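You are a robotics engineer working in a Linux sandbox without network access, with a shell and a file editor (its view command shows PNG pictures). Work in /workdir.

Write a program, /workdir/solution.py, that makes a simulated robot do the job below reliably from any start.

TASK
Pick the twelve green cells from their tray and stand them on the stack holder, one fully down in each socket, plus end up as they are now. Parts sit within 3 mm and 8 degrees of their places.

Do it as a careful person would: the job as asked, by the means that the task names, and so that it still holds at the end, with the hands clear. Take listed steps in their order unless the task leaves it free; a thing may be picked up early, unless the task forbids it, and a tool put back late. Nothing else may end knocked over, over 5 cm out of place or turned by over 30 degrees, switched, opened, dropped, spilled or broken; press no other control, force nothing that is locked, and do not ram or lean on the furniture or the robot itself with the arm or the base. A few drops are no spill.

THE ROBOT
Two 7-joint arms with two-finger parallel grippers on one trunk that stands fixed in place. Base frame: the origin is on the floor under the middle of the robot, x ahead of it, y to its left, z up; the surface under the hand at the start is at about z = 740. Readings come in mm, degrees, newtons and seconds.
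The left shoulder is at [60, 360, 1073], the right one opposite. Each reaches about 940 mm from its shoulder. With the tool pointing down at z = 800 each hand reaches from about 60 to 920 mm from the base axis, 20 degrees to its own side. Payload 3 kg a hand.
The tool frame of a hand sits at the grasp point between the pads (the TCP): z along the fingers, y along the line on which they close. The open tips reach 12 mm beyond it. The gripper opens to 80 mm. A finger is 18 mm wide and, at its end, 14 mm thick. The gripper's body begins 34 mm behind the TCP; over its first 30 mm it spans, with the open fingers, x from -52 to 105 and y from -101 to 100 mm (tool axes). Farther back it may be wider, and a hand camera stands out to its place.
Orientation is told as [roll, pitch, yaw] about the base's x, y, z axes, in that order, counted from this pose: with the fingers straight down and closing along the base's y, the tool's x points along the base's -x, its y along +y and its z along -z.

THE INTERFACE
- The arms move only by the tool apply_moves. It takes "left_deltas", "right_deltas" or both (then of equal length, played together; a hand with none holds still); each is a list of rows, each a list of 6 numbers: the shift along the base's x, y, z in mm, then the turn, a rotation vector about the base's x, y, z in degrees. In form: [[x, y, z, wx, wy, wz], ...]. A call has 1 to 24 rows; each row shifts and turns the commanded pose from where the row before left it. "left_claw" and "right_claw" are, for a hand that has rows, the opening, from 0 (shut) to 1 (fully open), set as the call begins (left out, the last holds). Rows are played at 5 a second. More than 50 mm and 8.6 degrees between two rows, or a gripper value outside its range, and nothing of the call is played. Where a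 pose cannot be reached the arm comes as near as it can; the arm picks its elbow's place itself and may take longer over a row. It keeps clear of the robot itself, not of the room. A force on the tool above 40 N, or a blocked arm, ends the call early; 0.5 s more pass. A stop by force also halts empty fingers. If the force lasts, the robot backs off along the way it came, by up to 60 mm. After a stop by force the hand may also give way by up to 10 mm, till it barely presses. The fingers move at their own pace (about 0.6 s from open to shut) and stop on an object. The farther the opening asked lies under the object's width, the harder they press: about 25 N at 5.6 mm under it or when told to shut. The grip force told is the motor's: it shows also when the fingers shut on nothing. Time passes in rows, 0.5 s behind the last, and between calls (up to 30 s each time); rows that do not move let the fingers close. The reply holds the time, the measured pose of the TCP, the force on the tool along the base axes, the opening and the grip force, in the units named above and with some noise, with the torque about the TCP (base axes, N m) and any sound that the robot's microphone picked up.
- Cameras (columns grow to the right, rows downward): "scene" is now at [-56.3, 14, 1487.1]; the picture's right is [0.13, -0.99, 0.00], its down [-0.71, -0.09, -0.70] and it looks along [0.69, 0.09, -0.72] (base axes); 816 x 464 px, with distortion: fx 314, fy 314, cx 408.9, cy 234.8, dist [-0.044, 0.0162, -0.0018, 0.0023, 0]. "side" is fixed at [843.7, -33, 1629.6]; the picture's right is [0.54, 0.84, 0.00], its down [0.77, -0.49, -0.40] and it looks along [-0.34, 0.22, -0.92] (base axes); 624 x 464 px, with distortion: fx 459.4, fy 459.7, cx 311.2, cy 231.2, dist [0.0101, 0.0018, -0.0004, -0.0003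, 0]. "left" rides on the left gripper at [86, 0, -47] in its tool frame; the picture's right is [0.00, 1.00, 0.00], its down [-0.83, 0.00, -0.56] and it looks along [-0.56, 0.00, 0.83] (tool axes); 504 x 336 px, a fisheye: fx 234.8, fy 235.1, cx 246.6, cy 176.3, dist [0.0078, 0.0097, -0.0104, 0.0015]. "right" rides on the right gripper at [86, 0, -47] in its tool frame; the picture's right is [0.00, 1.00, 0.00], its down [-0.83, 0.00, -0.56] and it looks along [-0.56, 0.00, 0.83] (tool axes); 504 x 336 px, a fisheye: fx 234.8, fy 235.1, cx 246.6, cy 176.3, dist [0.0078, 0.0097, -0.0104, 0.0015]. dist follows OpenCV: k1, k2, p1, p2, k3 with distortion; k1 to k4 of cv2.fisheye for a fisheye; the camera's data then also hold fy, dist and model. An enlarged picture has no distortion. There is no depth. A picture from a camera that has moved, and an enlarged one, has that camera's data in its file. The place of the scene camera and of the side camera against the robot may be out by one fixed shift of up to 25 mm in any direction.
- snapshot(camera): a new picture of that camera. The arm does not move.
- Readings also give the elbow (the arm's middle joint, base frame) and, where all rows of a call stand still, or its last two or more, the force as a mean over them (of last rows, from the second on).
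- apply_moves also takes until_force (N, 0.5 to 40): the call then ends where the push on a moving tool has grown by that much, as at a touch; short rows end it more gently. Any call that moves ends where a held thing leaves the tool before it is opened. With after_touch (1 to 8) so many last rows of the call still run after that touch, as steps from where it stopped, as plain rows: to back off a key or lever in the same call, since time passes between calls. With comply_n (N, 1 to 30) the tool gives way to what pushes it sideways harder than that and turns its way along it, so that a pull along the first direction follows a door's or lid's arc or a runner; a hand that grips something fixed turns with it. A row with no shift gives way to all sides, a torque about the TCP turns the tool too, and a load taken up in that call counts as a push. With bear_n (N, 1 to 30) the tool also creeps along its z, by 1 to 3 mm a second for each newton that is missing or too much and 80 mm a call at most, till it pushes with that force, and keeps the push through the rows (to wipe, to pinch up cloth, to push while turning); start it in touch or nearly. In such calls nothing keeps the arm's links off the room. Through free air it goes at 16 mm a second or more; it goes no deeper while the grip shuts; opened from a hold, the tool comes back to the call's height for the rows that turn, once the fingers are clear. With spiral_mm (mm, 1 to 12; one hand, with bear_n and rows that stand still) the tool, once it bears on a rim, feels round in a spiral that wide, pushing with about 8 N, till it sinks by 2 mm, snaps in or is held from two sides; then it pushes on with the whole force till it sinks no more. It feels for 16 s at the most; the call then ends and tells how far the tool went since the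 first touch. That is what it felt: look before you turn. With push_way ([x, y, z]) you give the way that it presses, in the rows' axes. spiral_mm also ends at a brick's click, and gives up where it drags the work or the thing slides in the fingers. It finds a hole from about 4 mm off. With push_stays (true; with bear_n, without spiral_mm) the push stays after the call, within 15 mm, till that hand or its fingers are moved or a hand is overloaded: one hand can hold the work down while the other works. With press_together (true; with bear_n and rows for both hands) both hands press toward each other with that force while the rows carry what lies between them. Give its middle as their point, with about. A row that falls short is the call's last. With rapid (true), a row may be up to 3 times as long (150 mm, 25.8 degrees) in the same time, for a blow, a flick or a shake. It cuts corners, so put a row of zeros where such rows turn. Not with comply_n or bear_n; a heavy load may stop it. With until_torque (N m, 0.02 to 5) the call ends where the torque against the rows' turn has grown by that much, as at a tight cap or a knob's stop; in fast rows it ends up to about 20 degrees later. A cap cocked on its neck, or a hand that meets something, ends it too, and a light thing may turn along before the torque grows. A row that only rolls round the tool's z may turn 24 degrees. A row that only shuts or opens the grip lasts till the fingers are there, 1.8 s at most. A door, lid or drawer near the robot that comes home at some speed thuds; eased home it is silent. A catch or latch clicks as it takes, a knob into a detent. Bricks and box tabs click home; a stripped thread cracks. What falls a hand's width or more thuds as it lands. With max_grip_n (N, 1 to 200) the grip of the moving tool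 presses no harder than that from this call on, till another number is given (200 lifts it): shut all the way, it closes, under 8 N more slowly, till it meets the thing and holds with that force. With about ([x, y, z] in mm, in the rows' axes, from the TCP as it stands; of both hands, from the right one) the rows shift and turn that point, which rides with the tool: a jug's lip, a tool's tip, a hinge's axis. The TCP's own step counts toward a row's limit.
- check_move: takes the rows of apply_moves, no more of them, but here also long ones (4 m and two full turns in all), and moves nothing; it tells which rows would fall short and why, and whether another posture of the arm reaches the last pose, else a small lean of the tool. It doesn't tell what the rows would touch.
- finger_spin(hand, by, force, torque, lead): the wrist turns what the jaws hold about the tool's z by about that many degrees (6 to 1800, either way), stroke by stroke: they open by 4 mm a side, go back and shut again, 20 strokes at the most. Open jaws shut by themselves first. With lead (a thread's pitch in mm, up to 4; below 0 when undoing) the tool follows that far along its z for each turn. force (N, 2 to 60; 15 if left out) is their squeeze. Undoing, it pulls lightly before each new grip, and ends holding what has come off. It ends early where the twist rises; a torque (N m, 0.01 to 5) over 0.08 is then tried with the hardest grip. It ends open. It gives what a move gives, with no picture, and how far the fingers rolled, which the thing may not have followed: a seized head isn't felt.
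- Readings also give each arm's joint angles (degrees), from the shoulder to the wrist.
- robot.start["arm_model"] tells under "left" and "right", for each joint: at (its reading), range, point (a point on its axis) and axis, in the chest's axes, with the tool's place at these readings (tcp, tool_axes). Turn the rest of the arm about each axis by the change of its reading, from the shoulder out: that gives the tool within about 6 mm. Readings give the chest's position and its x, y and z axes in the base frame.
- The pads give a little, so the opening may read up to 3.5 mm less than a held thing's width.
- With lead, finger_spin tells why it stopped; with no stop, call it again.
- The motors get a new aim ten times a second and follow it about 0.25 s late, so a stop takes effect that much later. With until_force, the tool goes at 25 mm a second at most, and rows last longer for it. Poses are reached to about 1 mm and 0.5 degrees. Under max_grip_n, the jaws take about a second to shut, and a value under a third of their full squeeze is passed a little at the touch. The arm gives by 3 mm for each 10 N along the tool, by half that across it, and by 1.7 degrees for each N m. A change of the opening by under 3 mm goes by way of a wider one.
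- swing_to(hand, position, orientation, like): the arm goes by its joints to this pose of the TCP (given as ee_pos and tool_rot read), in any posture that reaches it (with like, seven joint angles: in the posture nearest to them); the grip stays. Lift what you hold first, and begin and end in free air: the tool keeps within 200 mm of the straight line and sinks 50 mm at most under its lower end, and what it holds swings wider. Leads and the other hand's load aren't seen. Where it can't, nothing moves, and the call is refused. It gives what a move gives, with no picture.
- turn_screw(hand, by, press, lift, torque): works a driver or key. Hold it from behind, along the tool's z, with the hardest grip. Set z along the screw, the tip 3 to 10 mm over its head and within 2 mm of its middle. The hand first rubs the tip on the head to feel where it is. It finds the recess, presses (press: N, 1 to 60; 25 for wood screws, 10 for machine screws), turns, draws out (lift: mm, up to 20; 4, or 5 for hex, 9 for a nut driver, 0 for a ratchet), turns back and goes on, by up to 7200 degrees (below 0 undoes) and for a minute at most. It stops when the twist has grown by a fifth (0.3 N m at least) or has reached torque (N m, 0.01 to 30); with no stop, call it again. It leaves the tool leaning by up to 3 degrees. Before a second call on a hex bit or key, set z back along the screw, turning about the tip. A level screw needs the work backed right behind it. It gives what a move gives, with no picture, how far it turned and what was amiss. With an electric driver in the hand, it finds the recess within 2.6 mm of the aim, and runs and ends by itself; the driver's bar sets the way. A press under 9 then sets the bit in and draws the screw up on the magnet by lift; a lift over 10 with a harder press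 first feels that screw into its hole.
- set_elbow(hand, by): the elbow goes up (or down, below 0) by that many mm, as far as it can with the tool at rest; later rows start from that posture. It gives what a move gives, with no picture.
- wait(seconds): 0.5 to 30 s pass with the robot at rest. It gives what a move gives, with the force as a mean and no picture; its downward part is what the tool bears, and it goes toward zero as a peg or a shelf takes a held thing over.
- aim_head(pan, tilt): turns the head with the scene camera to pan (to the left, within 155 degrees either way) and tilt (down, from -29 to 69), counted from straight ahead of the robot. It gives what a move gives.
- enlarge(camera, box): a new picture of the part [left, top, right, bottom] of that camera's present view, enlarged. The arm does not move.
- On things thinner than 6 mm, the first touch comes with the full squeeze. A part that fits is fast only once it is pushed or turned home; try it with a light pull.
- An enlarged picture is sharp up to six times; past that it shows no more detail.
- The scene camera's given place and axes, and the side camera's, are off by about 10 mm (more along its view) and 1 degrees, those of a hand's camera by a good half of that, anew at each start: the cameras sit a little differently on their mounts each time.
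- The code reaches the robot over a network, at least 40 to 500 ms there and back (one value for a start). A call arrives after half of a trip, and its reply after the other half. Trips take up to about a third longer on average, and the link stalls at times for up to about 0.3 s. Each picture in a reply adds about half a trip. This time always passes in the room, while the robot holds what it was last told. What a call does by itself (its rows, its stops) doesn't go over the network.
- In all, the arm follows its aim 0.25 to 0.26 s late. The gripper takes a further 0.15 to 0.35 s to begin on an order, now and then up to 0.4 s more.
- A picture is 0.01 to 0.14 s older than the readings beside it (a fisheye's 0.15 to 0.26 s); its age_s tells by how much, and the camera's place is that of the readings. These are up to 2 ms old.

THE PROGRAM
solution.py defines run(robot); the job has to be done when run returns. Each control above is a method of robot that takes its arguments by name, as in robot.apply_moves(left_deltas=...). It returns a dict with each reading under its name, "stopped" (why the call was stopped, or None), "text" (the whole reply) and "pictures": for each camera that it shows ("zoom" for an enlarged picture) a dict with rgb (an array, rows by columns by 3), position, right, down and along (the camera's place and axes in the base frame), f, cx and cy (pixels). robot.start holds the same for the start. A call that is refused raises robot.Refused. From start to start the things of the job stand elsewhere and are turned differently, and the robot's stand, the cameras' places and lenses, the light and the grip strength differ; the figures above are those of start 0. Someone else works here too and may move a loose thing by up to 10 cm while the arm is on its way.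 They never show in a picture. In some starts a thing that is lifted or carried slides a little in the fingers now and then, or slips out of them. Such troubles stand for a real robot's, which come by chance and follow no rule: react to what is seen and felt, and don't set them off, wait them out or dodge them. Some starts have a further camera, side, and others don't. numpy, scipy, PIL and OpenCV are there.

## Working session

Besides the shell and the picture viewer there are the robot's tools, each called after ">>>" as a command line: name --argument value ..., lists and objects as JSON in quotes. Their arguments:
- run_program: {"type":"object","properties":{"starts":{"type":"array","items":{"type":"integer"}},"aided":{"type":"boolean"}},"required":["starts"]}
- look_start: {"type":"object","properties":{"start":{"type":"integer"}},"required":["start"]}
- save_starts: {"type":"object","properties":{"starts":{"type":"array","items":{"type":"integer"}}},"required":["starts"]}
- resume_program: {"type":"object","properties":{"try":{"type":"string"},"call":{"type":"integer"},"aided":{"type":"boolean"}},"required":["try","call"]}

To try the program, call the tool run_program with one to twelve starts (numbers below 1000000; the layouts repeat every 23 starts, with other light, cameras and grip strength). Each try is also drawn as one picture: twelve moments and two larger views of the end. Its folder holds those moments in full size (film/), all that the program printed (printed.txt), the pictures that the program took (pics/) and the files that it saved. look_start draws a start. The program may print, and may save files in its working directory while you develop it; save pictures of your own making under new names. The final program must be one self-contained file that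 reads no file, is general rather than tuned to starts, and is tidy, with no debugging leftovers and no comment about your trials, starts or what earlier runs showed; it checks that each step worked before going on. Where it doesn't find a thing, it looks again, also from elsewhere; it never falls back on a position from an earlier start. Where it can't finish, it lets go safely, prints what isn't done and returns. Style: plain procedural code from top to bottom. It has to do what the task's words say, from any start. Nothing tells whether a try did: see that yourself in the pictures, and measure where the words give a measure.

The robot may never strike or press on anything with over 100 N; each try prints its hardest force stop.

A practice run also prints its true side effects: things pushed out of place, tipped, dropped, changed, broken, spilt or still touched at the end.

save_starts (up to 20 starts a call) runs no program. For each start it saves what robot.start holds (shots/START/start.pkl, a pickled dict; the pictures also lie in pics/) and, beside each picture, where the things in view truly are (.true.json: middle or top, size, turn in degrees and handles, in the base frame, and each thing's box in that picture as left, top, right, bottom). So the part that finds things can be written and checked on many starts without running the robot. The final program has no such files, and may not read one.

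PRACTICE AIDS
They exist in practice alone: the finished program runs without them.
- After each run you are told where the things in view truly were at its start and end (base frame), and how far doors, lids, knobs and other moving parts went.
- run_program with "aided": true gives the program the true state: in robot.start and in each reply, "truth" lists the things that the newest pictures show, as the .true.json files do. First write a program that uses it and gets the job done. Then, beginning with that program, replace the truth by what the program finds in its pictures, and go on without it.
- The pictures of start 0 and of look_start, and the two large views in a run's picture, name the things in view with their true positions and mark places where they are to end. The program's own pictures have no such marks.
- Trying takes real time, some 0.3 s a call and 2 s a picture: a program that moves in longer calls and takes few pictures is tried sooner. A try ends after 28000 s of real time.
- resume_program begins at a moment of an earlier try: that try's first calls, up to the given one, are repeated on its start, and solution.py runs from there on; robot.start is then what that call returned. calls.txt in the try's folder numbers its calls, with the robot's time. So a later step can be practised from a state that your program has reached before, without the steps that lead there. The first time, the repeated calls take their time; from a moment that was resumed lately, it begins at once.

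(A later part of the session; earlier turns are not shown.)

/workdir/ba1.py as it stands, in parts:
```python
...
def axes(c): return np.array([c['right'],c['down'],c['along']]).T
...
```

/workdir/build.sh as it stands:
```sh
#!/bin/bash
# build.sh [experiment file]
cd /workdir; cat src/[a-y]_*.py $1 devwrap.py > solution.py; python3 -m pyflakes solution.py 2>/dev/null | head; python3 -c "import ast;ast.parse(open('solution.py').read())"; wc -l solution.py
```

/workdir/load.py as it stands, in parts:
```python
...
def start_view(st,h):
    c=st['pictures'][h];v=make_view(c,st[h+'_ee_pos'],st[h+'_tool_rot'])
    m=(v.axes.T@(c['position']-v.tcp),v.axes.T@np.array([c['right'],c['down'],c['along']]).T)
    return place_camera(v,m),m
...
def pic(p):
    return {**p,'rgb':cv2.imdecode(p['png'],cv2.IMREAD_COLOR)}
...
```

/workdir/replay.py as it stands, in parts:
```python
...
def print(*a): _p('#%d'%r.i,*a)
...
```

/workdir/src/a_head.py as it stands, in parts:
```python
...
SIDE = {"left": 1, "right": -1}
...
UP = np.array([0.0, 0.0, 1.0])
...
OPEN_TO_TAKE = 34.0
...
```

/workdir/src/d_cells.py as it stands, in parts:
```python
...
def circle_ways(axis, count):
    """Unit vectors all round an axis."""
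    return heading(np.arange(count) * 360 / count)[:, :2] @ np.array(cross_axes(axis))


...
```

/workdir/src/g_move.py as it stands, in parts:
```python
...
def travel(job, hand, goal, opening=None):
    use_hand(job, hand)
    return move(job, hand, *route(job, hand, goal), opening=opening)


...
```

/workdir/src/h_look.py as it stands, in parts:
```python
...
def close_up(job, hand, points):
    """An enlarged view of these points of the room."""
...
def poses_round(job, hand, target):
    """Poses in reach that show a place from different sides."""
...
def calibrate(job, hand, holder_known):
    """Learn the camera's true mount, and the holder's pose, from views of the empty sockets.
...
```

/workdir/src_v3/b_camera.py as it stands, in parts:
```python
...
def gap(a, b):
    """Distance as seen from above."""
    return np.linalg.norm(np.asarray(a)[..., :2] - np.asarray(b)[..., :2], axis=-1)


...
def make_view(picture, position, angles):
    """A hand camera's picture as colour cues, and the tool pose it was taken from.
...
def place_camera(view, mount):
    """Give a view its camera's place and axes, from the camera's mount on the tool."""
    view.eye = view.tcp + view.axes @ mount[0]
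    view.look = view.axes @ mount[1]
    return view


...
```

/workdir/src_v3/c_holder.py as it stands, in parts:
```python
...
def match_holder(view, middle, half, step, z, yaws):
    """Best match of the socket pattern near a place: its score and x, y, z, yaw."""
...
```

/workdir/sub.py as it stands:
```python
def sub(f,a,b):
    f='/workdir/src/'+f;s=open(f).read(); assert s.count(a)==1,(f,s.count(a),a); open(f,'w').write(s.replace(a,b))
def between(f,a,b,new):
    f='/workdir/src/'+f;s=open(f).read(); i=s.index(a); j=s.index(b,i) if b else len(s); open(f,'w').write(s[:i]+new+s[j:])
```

View /tmp/m.png

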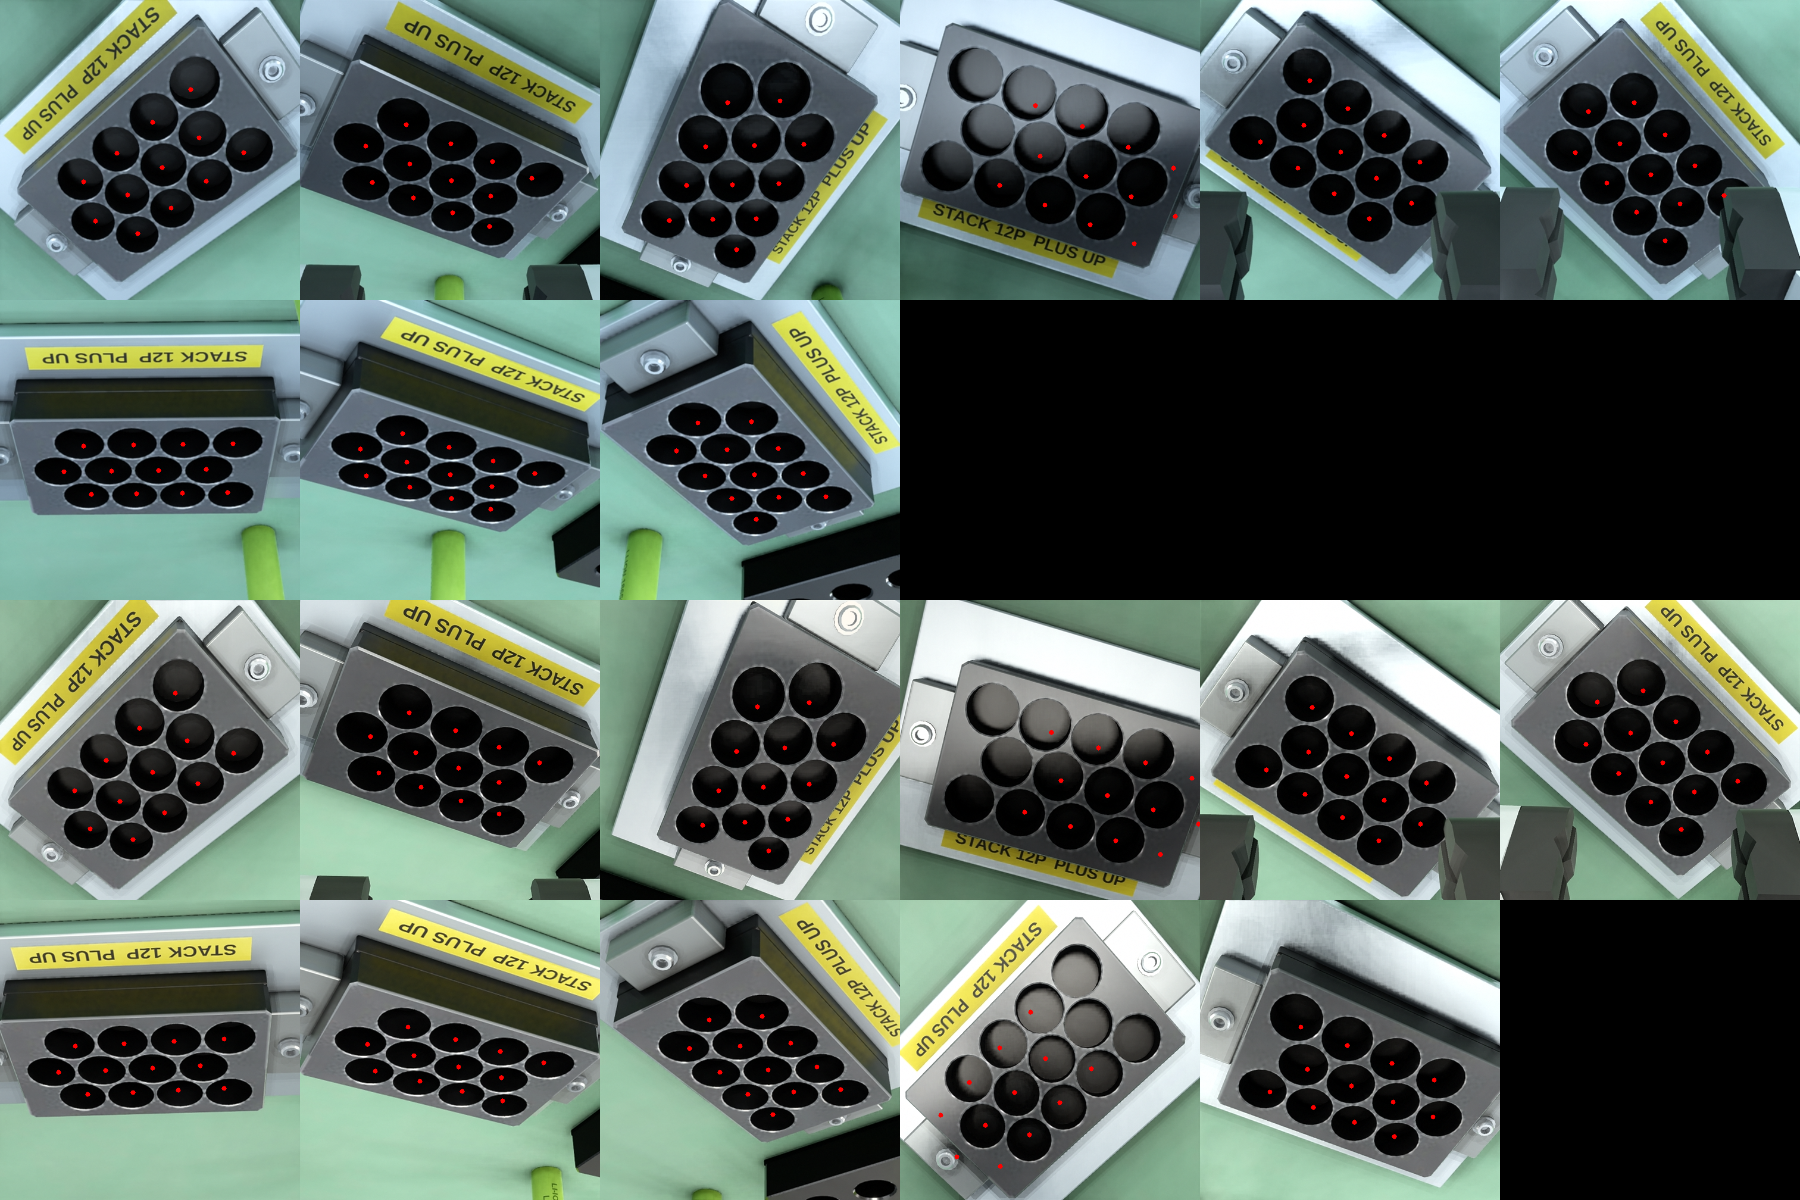

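```bash
cd /workdir && cat > t26.py <<'E'
exec(open('load.py').read())
import time
S=pickle.load(open('sets/cal.pkl','rb'));seen=set();rows=[]
for c in S:
    s=c['d'].split('_')[1]
    if s in seen: continue
    seen.add(s)
    st=dict(c['start']);st['pictures']={h:pic(p) for h,p in st['pictures'].items()}
    H=c['H'].copy();H[2]=770
    out=[];t=time.process_time()
    for h in SIDE:
        v,m=start_view(st,h)
        r=[match_holder(v, v.eye - 150 * v.axes[:, 0], 360, 2.0, 770+dz, np.arange(0, 360, 10)) for dz in (0,-16,16)]
        b=max(r,key=lambda a:a[0])
        out.append('%s %.2f/%3.0f  %.2f/%3.0f z%.0f'%(h[0],r[0][0],gap(r[0][1],H),b[0],gap(b[1],H),b[1][2]))
    t=time.process_time()-t
    for e in c['es']:
        v0,m=start_view(st,e['h'])
        v=place_camera(make_view(pic(e['p']),e['pos'],e['rot']),m)
        sc,h=max((match_holder(v,H,90,1.0,770+dz,H[3]+np.arange(-6,7,3)) for dz in (-20,-10,0,10,20)),key=lambda a:a[0])
        out.append('%s%.2f/%2.0f'%(e['h'][0],sc,gap(h,H)));rows.append((sc,gap(h,H),e['rot'][1]))
    print(s,' '.join(out),round(t,1))
rows=np.array(rows);print(np.percentile(rows[:,0],[0,1,5,10,50]),rows[:,1].max())
E
time python3 t26.py
```

```text
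start0 l 0.42/271  0.47/276 z786 r 0.80/ 18  0.80/ 18 z770 r0.88/ 6 r0.89/ 4 r0.86/ 5 r0.77/11 r0.91/ 5 l0.91/ 3 l0.92/ 2 l0.87/ 3 1.8
start16 l 0.43/281  0.44/672 z786 r 0.87/  5  0.87/  5 z770 r0.84/ 4 r0.67/ 3 r0.89/ 3 r0.88/ 3 r0.56/ 3 l0.64/ 5 l0.89/14 l0.88/17 1.9
start2 l 0.44/ 39  0.50/ 40 z786 r 0.80/ 13  0.80/ 13 z770 r0.87/ 5 r0.66/ 8 r0.90/ 4 r0.87/ 5 r0.75/ 7 l0.89/ 2 l0.81/ 1 l0.92/ 2 1.7
start7 l 0.42/704  0.43/253 z786 r 0.84/  4  0.84/  4 z770 r0.88/ 3 r0.68/ 3 r0.93/ 3 r0.91/ 3 r0.61/ 3 l0.64/ 1 l0.89/ 2 l0.90/ 2 1.7
start1 l 0.49/ 18  0.54/ 12 z786 r 0.80/  6  0.80/ 20 z754 r0.86/ 8 r0.88/ 9 r0.88/ 8 r0.63/ 4 r0.89/ 3 l0.90/ 3 l0.90/ 1 l0.91/ 3 1.7
start10 l 0.41/208  0.43/ 57 z786 r 0.87/  4  0.87/  4 z770 r0.87/ 2 r0.66/ 2 r0.92/ 2 r0.89/ 2 r0.54/ 2 l0.88/13 l0.91/12 l0.84/11 1.6
start15 l 0.46/645  0.50/656 z786 r 0.77/ 11  0.80/  9 z754 r0.86/ 8 r0.65/ 6 r0.90/ 8 r0.88/ 6 r0.47/ 6 l0.91/ 6 l0.91/ 8 l0.92/ 6 1.6
start20 l 0.38/194  0.42/253 z786 r 0.78/ 11  0.85/  3 z754 r0.87/ 8 r0.76/ 3 r0.87/ 9 r0.87/ 7 r0.65/ 2 l0.76/ 5 l0.91/ 5 l0.91/ 5 1.6
start3 l 0.77/  8  0.81/ 14 z754 r 0.86/  6  0.86/  6 z770 r0.85/ 4 r0.60/ 2 r0.90/ 4 r0.89/ 4 r0.50/ 4 l0.64/ 7 l0.92/13 l0.92/17 1.7
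start4 l 0.45/ 45  0.53/ 47 z786 r 0.80/  5  0.80/  5 z770 r0.89/ 3 r0.73/ 3 r0.91/ 3 r0.90/ 3 r0.61/ 4 l0.89/ 6 l0.91/ 4 l0.87/ 6 1.7
start5 l 0.42/177  0.42/177 z770 r 0.90/  9  0.90/  9 z770 r0.80/12 r0.64/ 7 r0.87/ 6 r0.82/ 7 r0.44/ 7 l0.90/ 4 l0.92/ 4 l0.85/ 4 1.8
start6 l 0.42/288  0.42/283 z754 r 0.89/  8  0.89/  8 z770 r0.85/ 5 r0.66/ 5 r0.88/ 5 r0.89/ 5 r0.59/ 5 l0.66/ 2 l0.91/ 9 l0.91/12 1.7
start8 l 0.79/ 13  0.79/ 13 z770 r 0.81/ 10  0.84/  9 z754 r0.87/ 2 r0.91/ 3 r0.87/ 1 r0.48/ 3 r0.90/ 7 l0.87/ 7 l0.87/ 9 l0.82/ 7 1.9
start9 l 0.48/567  0.48/567 z770 r 0.85/ 10  0.85/ 10 z770 r0.84/ 8 r0.57/ 9 r0.88/ 8 r0.86/ 9 r0.39/ 7 l0.53/ 6 l0.92/ 9 l0.93/11 1.8
start11 l 0.41/634  0.43/237 z786 r 0.81/  4  0.81/  4 z770 r0.84/ 8 r0.65/ 7 r0.89/ 8 r0.89/ 7 r0.60/ 7 l0.91/ 6 l0.91/ 5 l0.90/ 5 1.9
start12 l 0.42/305  0.45/780 z786 r 0.80/  4  0.80/  4 z770 r0.87/ 5 r0.66/ 3 r0.86/ 8 r0.86/ 6 r0.61/ 2 l0.89/ 3 l0.92/ 3 l0.88/ 2 1.7
start13 l 0.45/ 49  0.50/ 51 z786 r 0.80/  7  0.80/  7 z770 r0.85/ 3 r0.90/ 2 r0.88/ 3 r0.64/ 2 r0.92/ 4 l0.91/ 7 l0.90/ 7 l0.91/ 6 1.6
start14 l 0.40/184  0.43/247 z786 r 0.85/  8  0.85/  8 z770 r0.88/ 5 r0.65/ 4 r0.91/ 4 r0.88/ 4 r0.62/ 4 l0.89/ 2 l0.90/ 3 l0.87/ 1 1.6
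start17 l 0.44/663  0.45/283 z786 r 0.80/ 12  0.81/ 16 z754 r0.86/ 9 r0.90/ 9 r0.88/ 9 r0.60/ 9 r0.91/ 9 l0.89/ 8 l0.91/ 7 l0.88/ 8 1.7
start18 l 0.48/745  0.48/745 z770 r 0.85/  7  0.85/  7 z770 r0.87/ 5 r0.90/ 5 r0.86/ 5 r0.50/ 5 r0.91/ 6 l0.87/13 l0.90/11 l0.80/12 2.0
start19 l 0.52/ 39  0.52/ 39 z770 r 0.86/  2  0.86/  2 z770 r0.85/ 5 r0.69/ 5 r0.91/ 5 r0.88/ 6 r0.63/ 6 l0.91/ 6 l0.91/ 7 l0.93/ 6 1.7
start21 l 0.36/282  0.36/281 z754 r 0.87/  5  0.87/  5 z770 r0.85/ 3 r0.66/ 1 r0.91/ 4 r0.87/ 3 r0.69/ 1 l0.70/ 2 l0.90/ 7 l0.89/ 9 1.5
start22 l 0.41/297  0.46/691 z786 r 0.86/  7  0.86/  7 z770 r0.84/ 6 r0.58/ 6 r0.86/ 5 r0.87/ 6 r0.55/ 5 l0.63/ 7 l0.90/15 l0.88/19 1.7
start43 l 0.40/235  0.45/701 z786 r 0.88/ 11  0.88/ 11 z770 r0.85/10 r0.64/ 9 r0.90/10 r0.89/10 r0.73/ 9 l0.66/ 5 l0.88/ 6 l0.90/ 8 1.5
start44 l 0.40/291  0.45/753 z786 r 0.88/  6  0.88/  6 z770 r0.81/ 4 r0.57/ 3 r0.87/ 4 r0.81/ 4 r0.57/ 2 l0.61/ 9 l0.88/10 l0.90/11 1.7
start45 l 0.42/302  0.45/767 z786 r 0.81/  6  0.81/  6 z770 r0.89/ 5 r0.72/ 4 r0.86/ 6 r0.86/ 5 r0.73/ 6 l0.73/ 4 l0.91/ 4 l0.91/ 4 1.6
start46 l 0.44/ 42  0.52/ 46 z786 r 0.84/  3  0.87/ 10 z786 r0.87/ 8 r0.92/ 7 r0.87/ 8 r0.49/ 4 r0.93/11 l0.88/ 4 l0.91/ 3 l0.84/ 3 1.6
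start47 l 0.46/1137  0.47/1113 z786 r 0.78/ 11  0.78/ 11 z770 r0.87/ 8 r0.78/ 8 r0.88/ 6 r0.85/ 7 r0.63/ 7 l0.89/12 l0.88/14 l0.92/11 1.6
start48 l 0.57/ 40  0.57/ 40 z770 r 0.79/ 16  0.84/  5 z754 r0.88/ 5 r0.76/ 4 r0.88/ 4 r0.88/ 4 r0.50/ 4 l0.90/ 5 l0.65/ 6 l0.91/ 6 1.7
start49 l 0.52/ 18  0.65/ 15 z786 r 0.84/  6  0.84/  6 z770 r0.86/ 3 r0.70/ 2 r0.92/ 2 r0.90/ 2 r0.60/ 2 l0.72/ 5 l0.93/ 5 l0.92/ 5 1.7
start50 l 0.41/194  0.43/ 64 z786 r 0.85/ 14  0.85/ 14 z770 r0.87/12 r0.79/10 r0.87/12 r0.85/10 r0.62/ 9 l0.90/ 3 l0.92/ 4 l0.90/ 4 1.6
start51 l 0.45/318  0.46/316 z786 r 0.86/  6  0.86/  6 z770 r0.88/ 4 r0.66/ 6 r0.89/ 5 r0.88/ 6 r0.55/ 5 l0.89/ 4 l0.91/ 4 l0.86/ 4 1.7
start52 l 0.46/291  0.46/286 z754 r 0.81/  7  0.81/  7 z770 r0.87/11 r0.80/ 6 r0.86/12 r0.87/10 r0.69/ 6 l0.76/ 6 l0.91/ 5 l0.92/ 7 1.6
start53 l 0.38/224  0.39/215 z754 r 0.87/  1  0.89/  9 z754 r0.88/ 3 r0.74/ 4 r0.86/10 r0.86/ 3 r0.71/ 2 l0.80/ 7 l0.92/ 6 l0.91/ 6 1.7
start54 l 0.46/ 39  0.52/ 40 z786 r 0.87/  6  0.89/  5 z786 r0.85/ 5 r0.88/ 5 r0.86/ 5 r0.56/ 2 r0.89/ 5 l0.89/ 6 l0.92/ 7 l0.88/ 7 1.8
start55 l 0.35/291  0.36/167 z786 r 0.80/  5  0.81/ 12 z754 r0.87/ 2 r0.73/ 3 r0.91/ 3 r0.90/ 4 r0.60/ 4 l0.66/ 8 l0.89/ 6 l0.91/ 7 1.7
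start56 l 0.40/290  0.45/769 z786 r 0.83/  6  0.83/  6 z770 r0.87/ 4 r0.71/ 3 r0.89/ 1 r0.84/ 2 r0.56/ 3 l0.87/ 4 l0.85/ 4 l0.81/ 7 1.8
start57 l 0.70/ 18  0.72/ 38 z786 r 0.79/  4  0.80/ 14 z754 r0.87/ 9 r0.74/ 6 r0.88/11 r0.85/ 9 r0.51/ 5 l0.88/11 l0.89/ 6 l0.88/11 1.7
start58 l 0.43/687  0.44/670 z786 r 0.86/  6  0.86/  6 z770 r0.88/ 5 r0.72/ 5 r0.91/ 5 r0.89/ 5 r0.61/ 5 l0.89/ 2 l0.90/ 2 l0.85/ 1 1.7
start59 l 0.51/ 32  0.56/ 28 z786 r 0.81/  1  0.81/  1 z770 r0.85/ 4 r0.91/ 3 r0.89/ 4 r0.59/ 4 r0.92/ 3 l0.90/16 l0.90/ 5 l0.90/ 4 1.7
start60 l 0.40/192  0.42/165 z786 r 0.88/  3  0.88/  3 z770 r0.85/ 4 r0.61/ 4 r0.88/ 5 r0.84/ 5 r0.54/ 4 l0.87/ 2 l0.88/ 2 l0.84/ 2 1.7
start61 l 0.45/552  0.46/ 55 z786 r 0.88/  3  0.88/  3 z770 r0.86/ 2 r0.75/ 4 r0.87/ 2 r0.85/ 3 r0.68/ 2 l0.91/ 9 l0.89/11 l0.91/ 9 1.8
start63 l 0.41/182  0.41/182 z770 r 0.91/  8  0.91/  8 z770 r0.87/ 8 r0.89/ 7 r0.85/ 8 r0.53/ 7 r0.92/ 7 l0.89/ 2 l0.92/ 2 l0.87/ 2 1.6
start64 l 0.48/183  0.52/183 z786 r 0.89/  3  0.89/  3 z770 r0.85/ 6 r0.87/ 9 r0.85/ 6 r0.58/ 2 r0.89/11 l0.88/ 4 l0.89/ 4 l0.84/ 4 1.7
start76 l 0.38/237  0.39/296 z786 r 0.80/  5  0.82/ 11 z754 r0.90/ 9 r0.79/ 4 r0.92/ 9 r0.90/ 9 r0.80/ 4 l0.79/ 5 l0.90/ 8 l0.90/ 9 1.8
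start65 l 0.53/ 31  0.58/ 24 z786 r 0.87/  3  0.87/  3 z770 r0.82/ 2 r0.61/ 3 r0.90/ 3 r0.87/ 2 r0.52/ 2 l0.90/ 6 l0.88/ 8 l0.90/ 6 1.9
start66 l 0.43/250  0.45/677 z786 r 0.88/  5  0.88/  5 z770 r0.83/ 6 r0.64/ 2 r0.87/ 7 r0.87/ 5 r0.53/ 3 l0.64/ 2 l0.84/ 5 l0.88/ 6 1.8
start67 l 0.48/422  0.49/415 z786 r 0.81/  2  0.81/ 12 z754 r0.85/ 2 r0.70/ 2 r0.87/ 9 r0.86/ 7 r0.62/ 2 l0.69/ 8 l0.89/ 9 l0.88/10 1.8
[0.39 0.48 0.56 0.61 0.87] 19.1049731745428
real	3m13.181s
user	3m11.244s
sys	0m1.992s
```

```bash
cd /workdir && cat > /tmp/ed.py <<'E'
exec(open('/workdir/sub.py').read())
between('h_look.py','def calibrate(','    tilted = any(','''def calibrate(job, hand, holder_known):
    """Learn the camera's true mount, and the holder's pose, from views of the empty sockets.

    Views with glare are made up for by further ones. Only a tilted hand tells the
    holder's height apart from the camera's."""
    views, yaws = [], job.holder[3] + np.arange(-6, 7, 3)
    for pose in poses_round(job, hand, job.holder):
        travel(job, hand, pose, opening=OPEN_TO_TAKE)
        view = close_up(job, hand, job.holder[:3] + 62 * circle_ways(UP, 8))
        view.score, view.holder = max((match_holder(view, job.holder, 90, 1.0, job.holder[2] + rise, yaws)
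                                       for rise in range(-20, 21, 10)), key=lambda match: match[0])
        if view.score > 0.5:
            views.append(view)
        if sum(view.score > 0.65 for view in views) == (3 if holder_known else 5):
            break
''')
E
python3 /tmp/ed.py; sed -n '/^def calibrate/,/^def seated_tops/p' src/h_look.py; ./build.sh
```

```text
def calibrate(job, hand, holder_known):
    """Learn the camera's true mount, and the holder's pose, from views of the empty sockets.

    Views with glare are made up for by further ones. Only a tilted hand tells the
    holder's height apart from the camera's."""
    views, yaws = [], job.holder[3] + np.arange(-6, 7, 3)
    for pose in poses_round(job, hand, job.holder):
        travel(job, hand, pose, opening=OPEN_TO_TAKE)
        view = close_up(job, hand, job.holder[:3] + 62 * circle_ways(UP, 8))
        view.score, view.holder = max((match_holder(view, job.holder, 90, 1.0, job.holder[2] + rise, yaws)
                                       for rise in range(-20, 21, 10)), key=lambda match: match[0])
        if view.score > 0.5:
            views.append(view)
        if sum(view.score > 0.65 for view in views) == (3 if holder_known else 5):
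            break
    tilted = any(view.axes[2, 2] > -0.99 for view in views)
    if not views or not holder_known and (len(views) < 3 or not tilted):
        return False
    guess = job.holder if holder_known else views[0].holder
    mount, holder, agreeing = fit_mount(views, job.mount[hand], guess, holder_known)
    print("calibrated", hand, len(views), mount[0].round(2), holder.round(2), round(agreeing, 2), [(round(float(v.score), 2), round(float(np.degrees(np.arccos(-v.axes[2, 2]))))) for v in views])  # DEV
    if agreeing < 0.4 or np.linalg.norm(mount[0] - job.mount[hand][0]) > 35:
        return False
    job.mount[hand], job.holder = mount, holder
    return True


def seated_tops(job):
1380 solution.py
```

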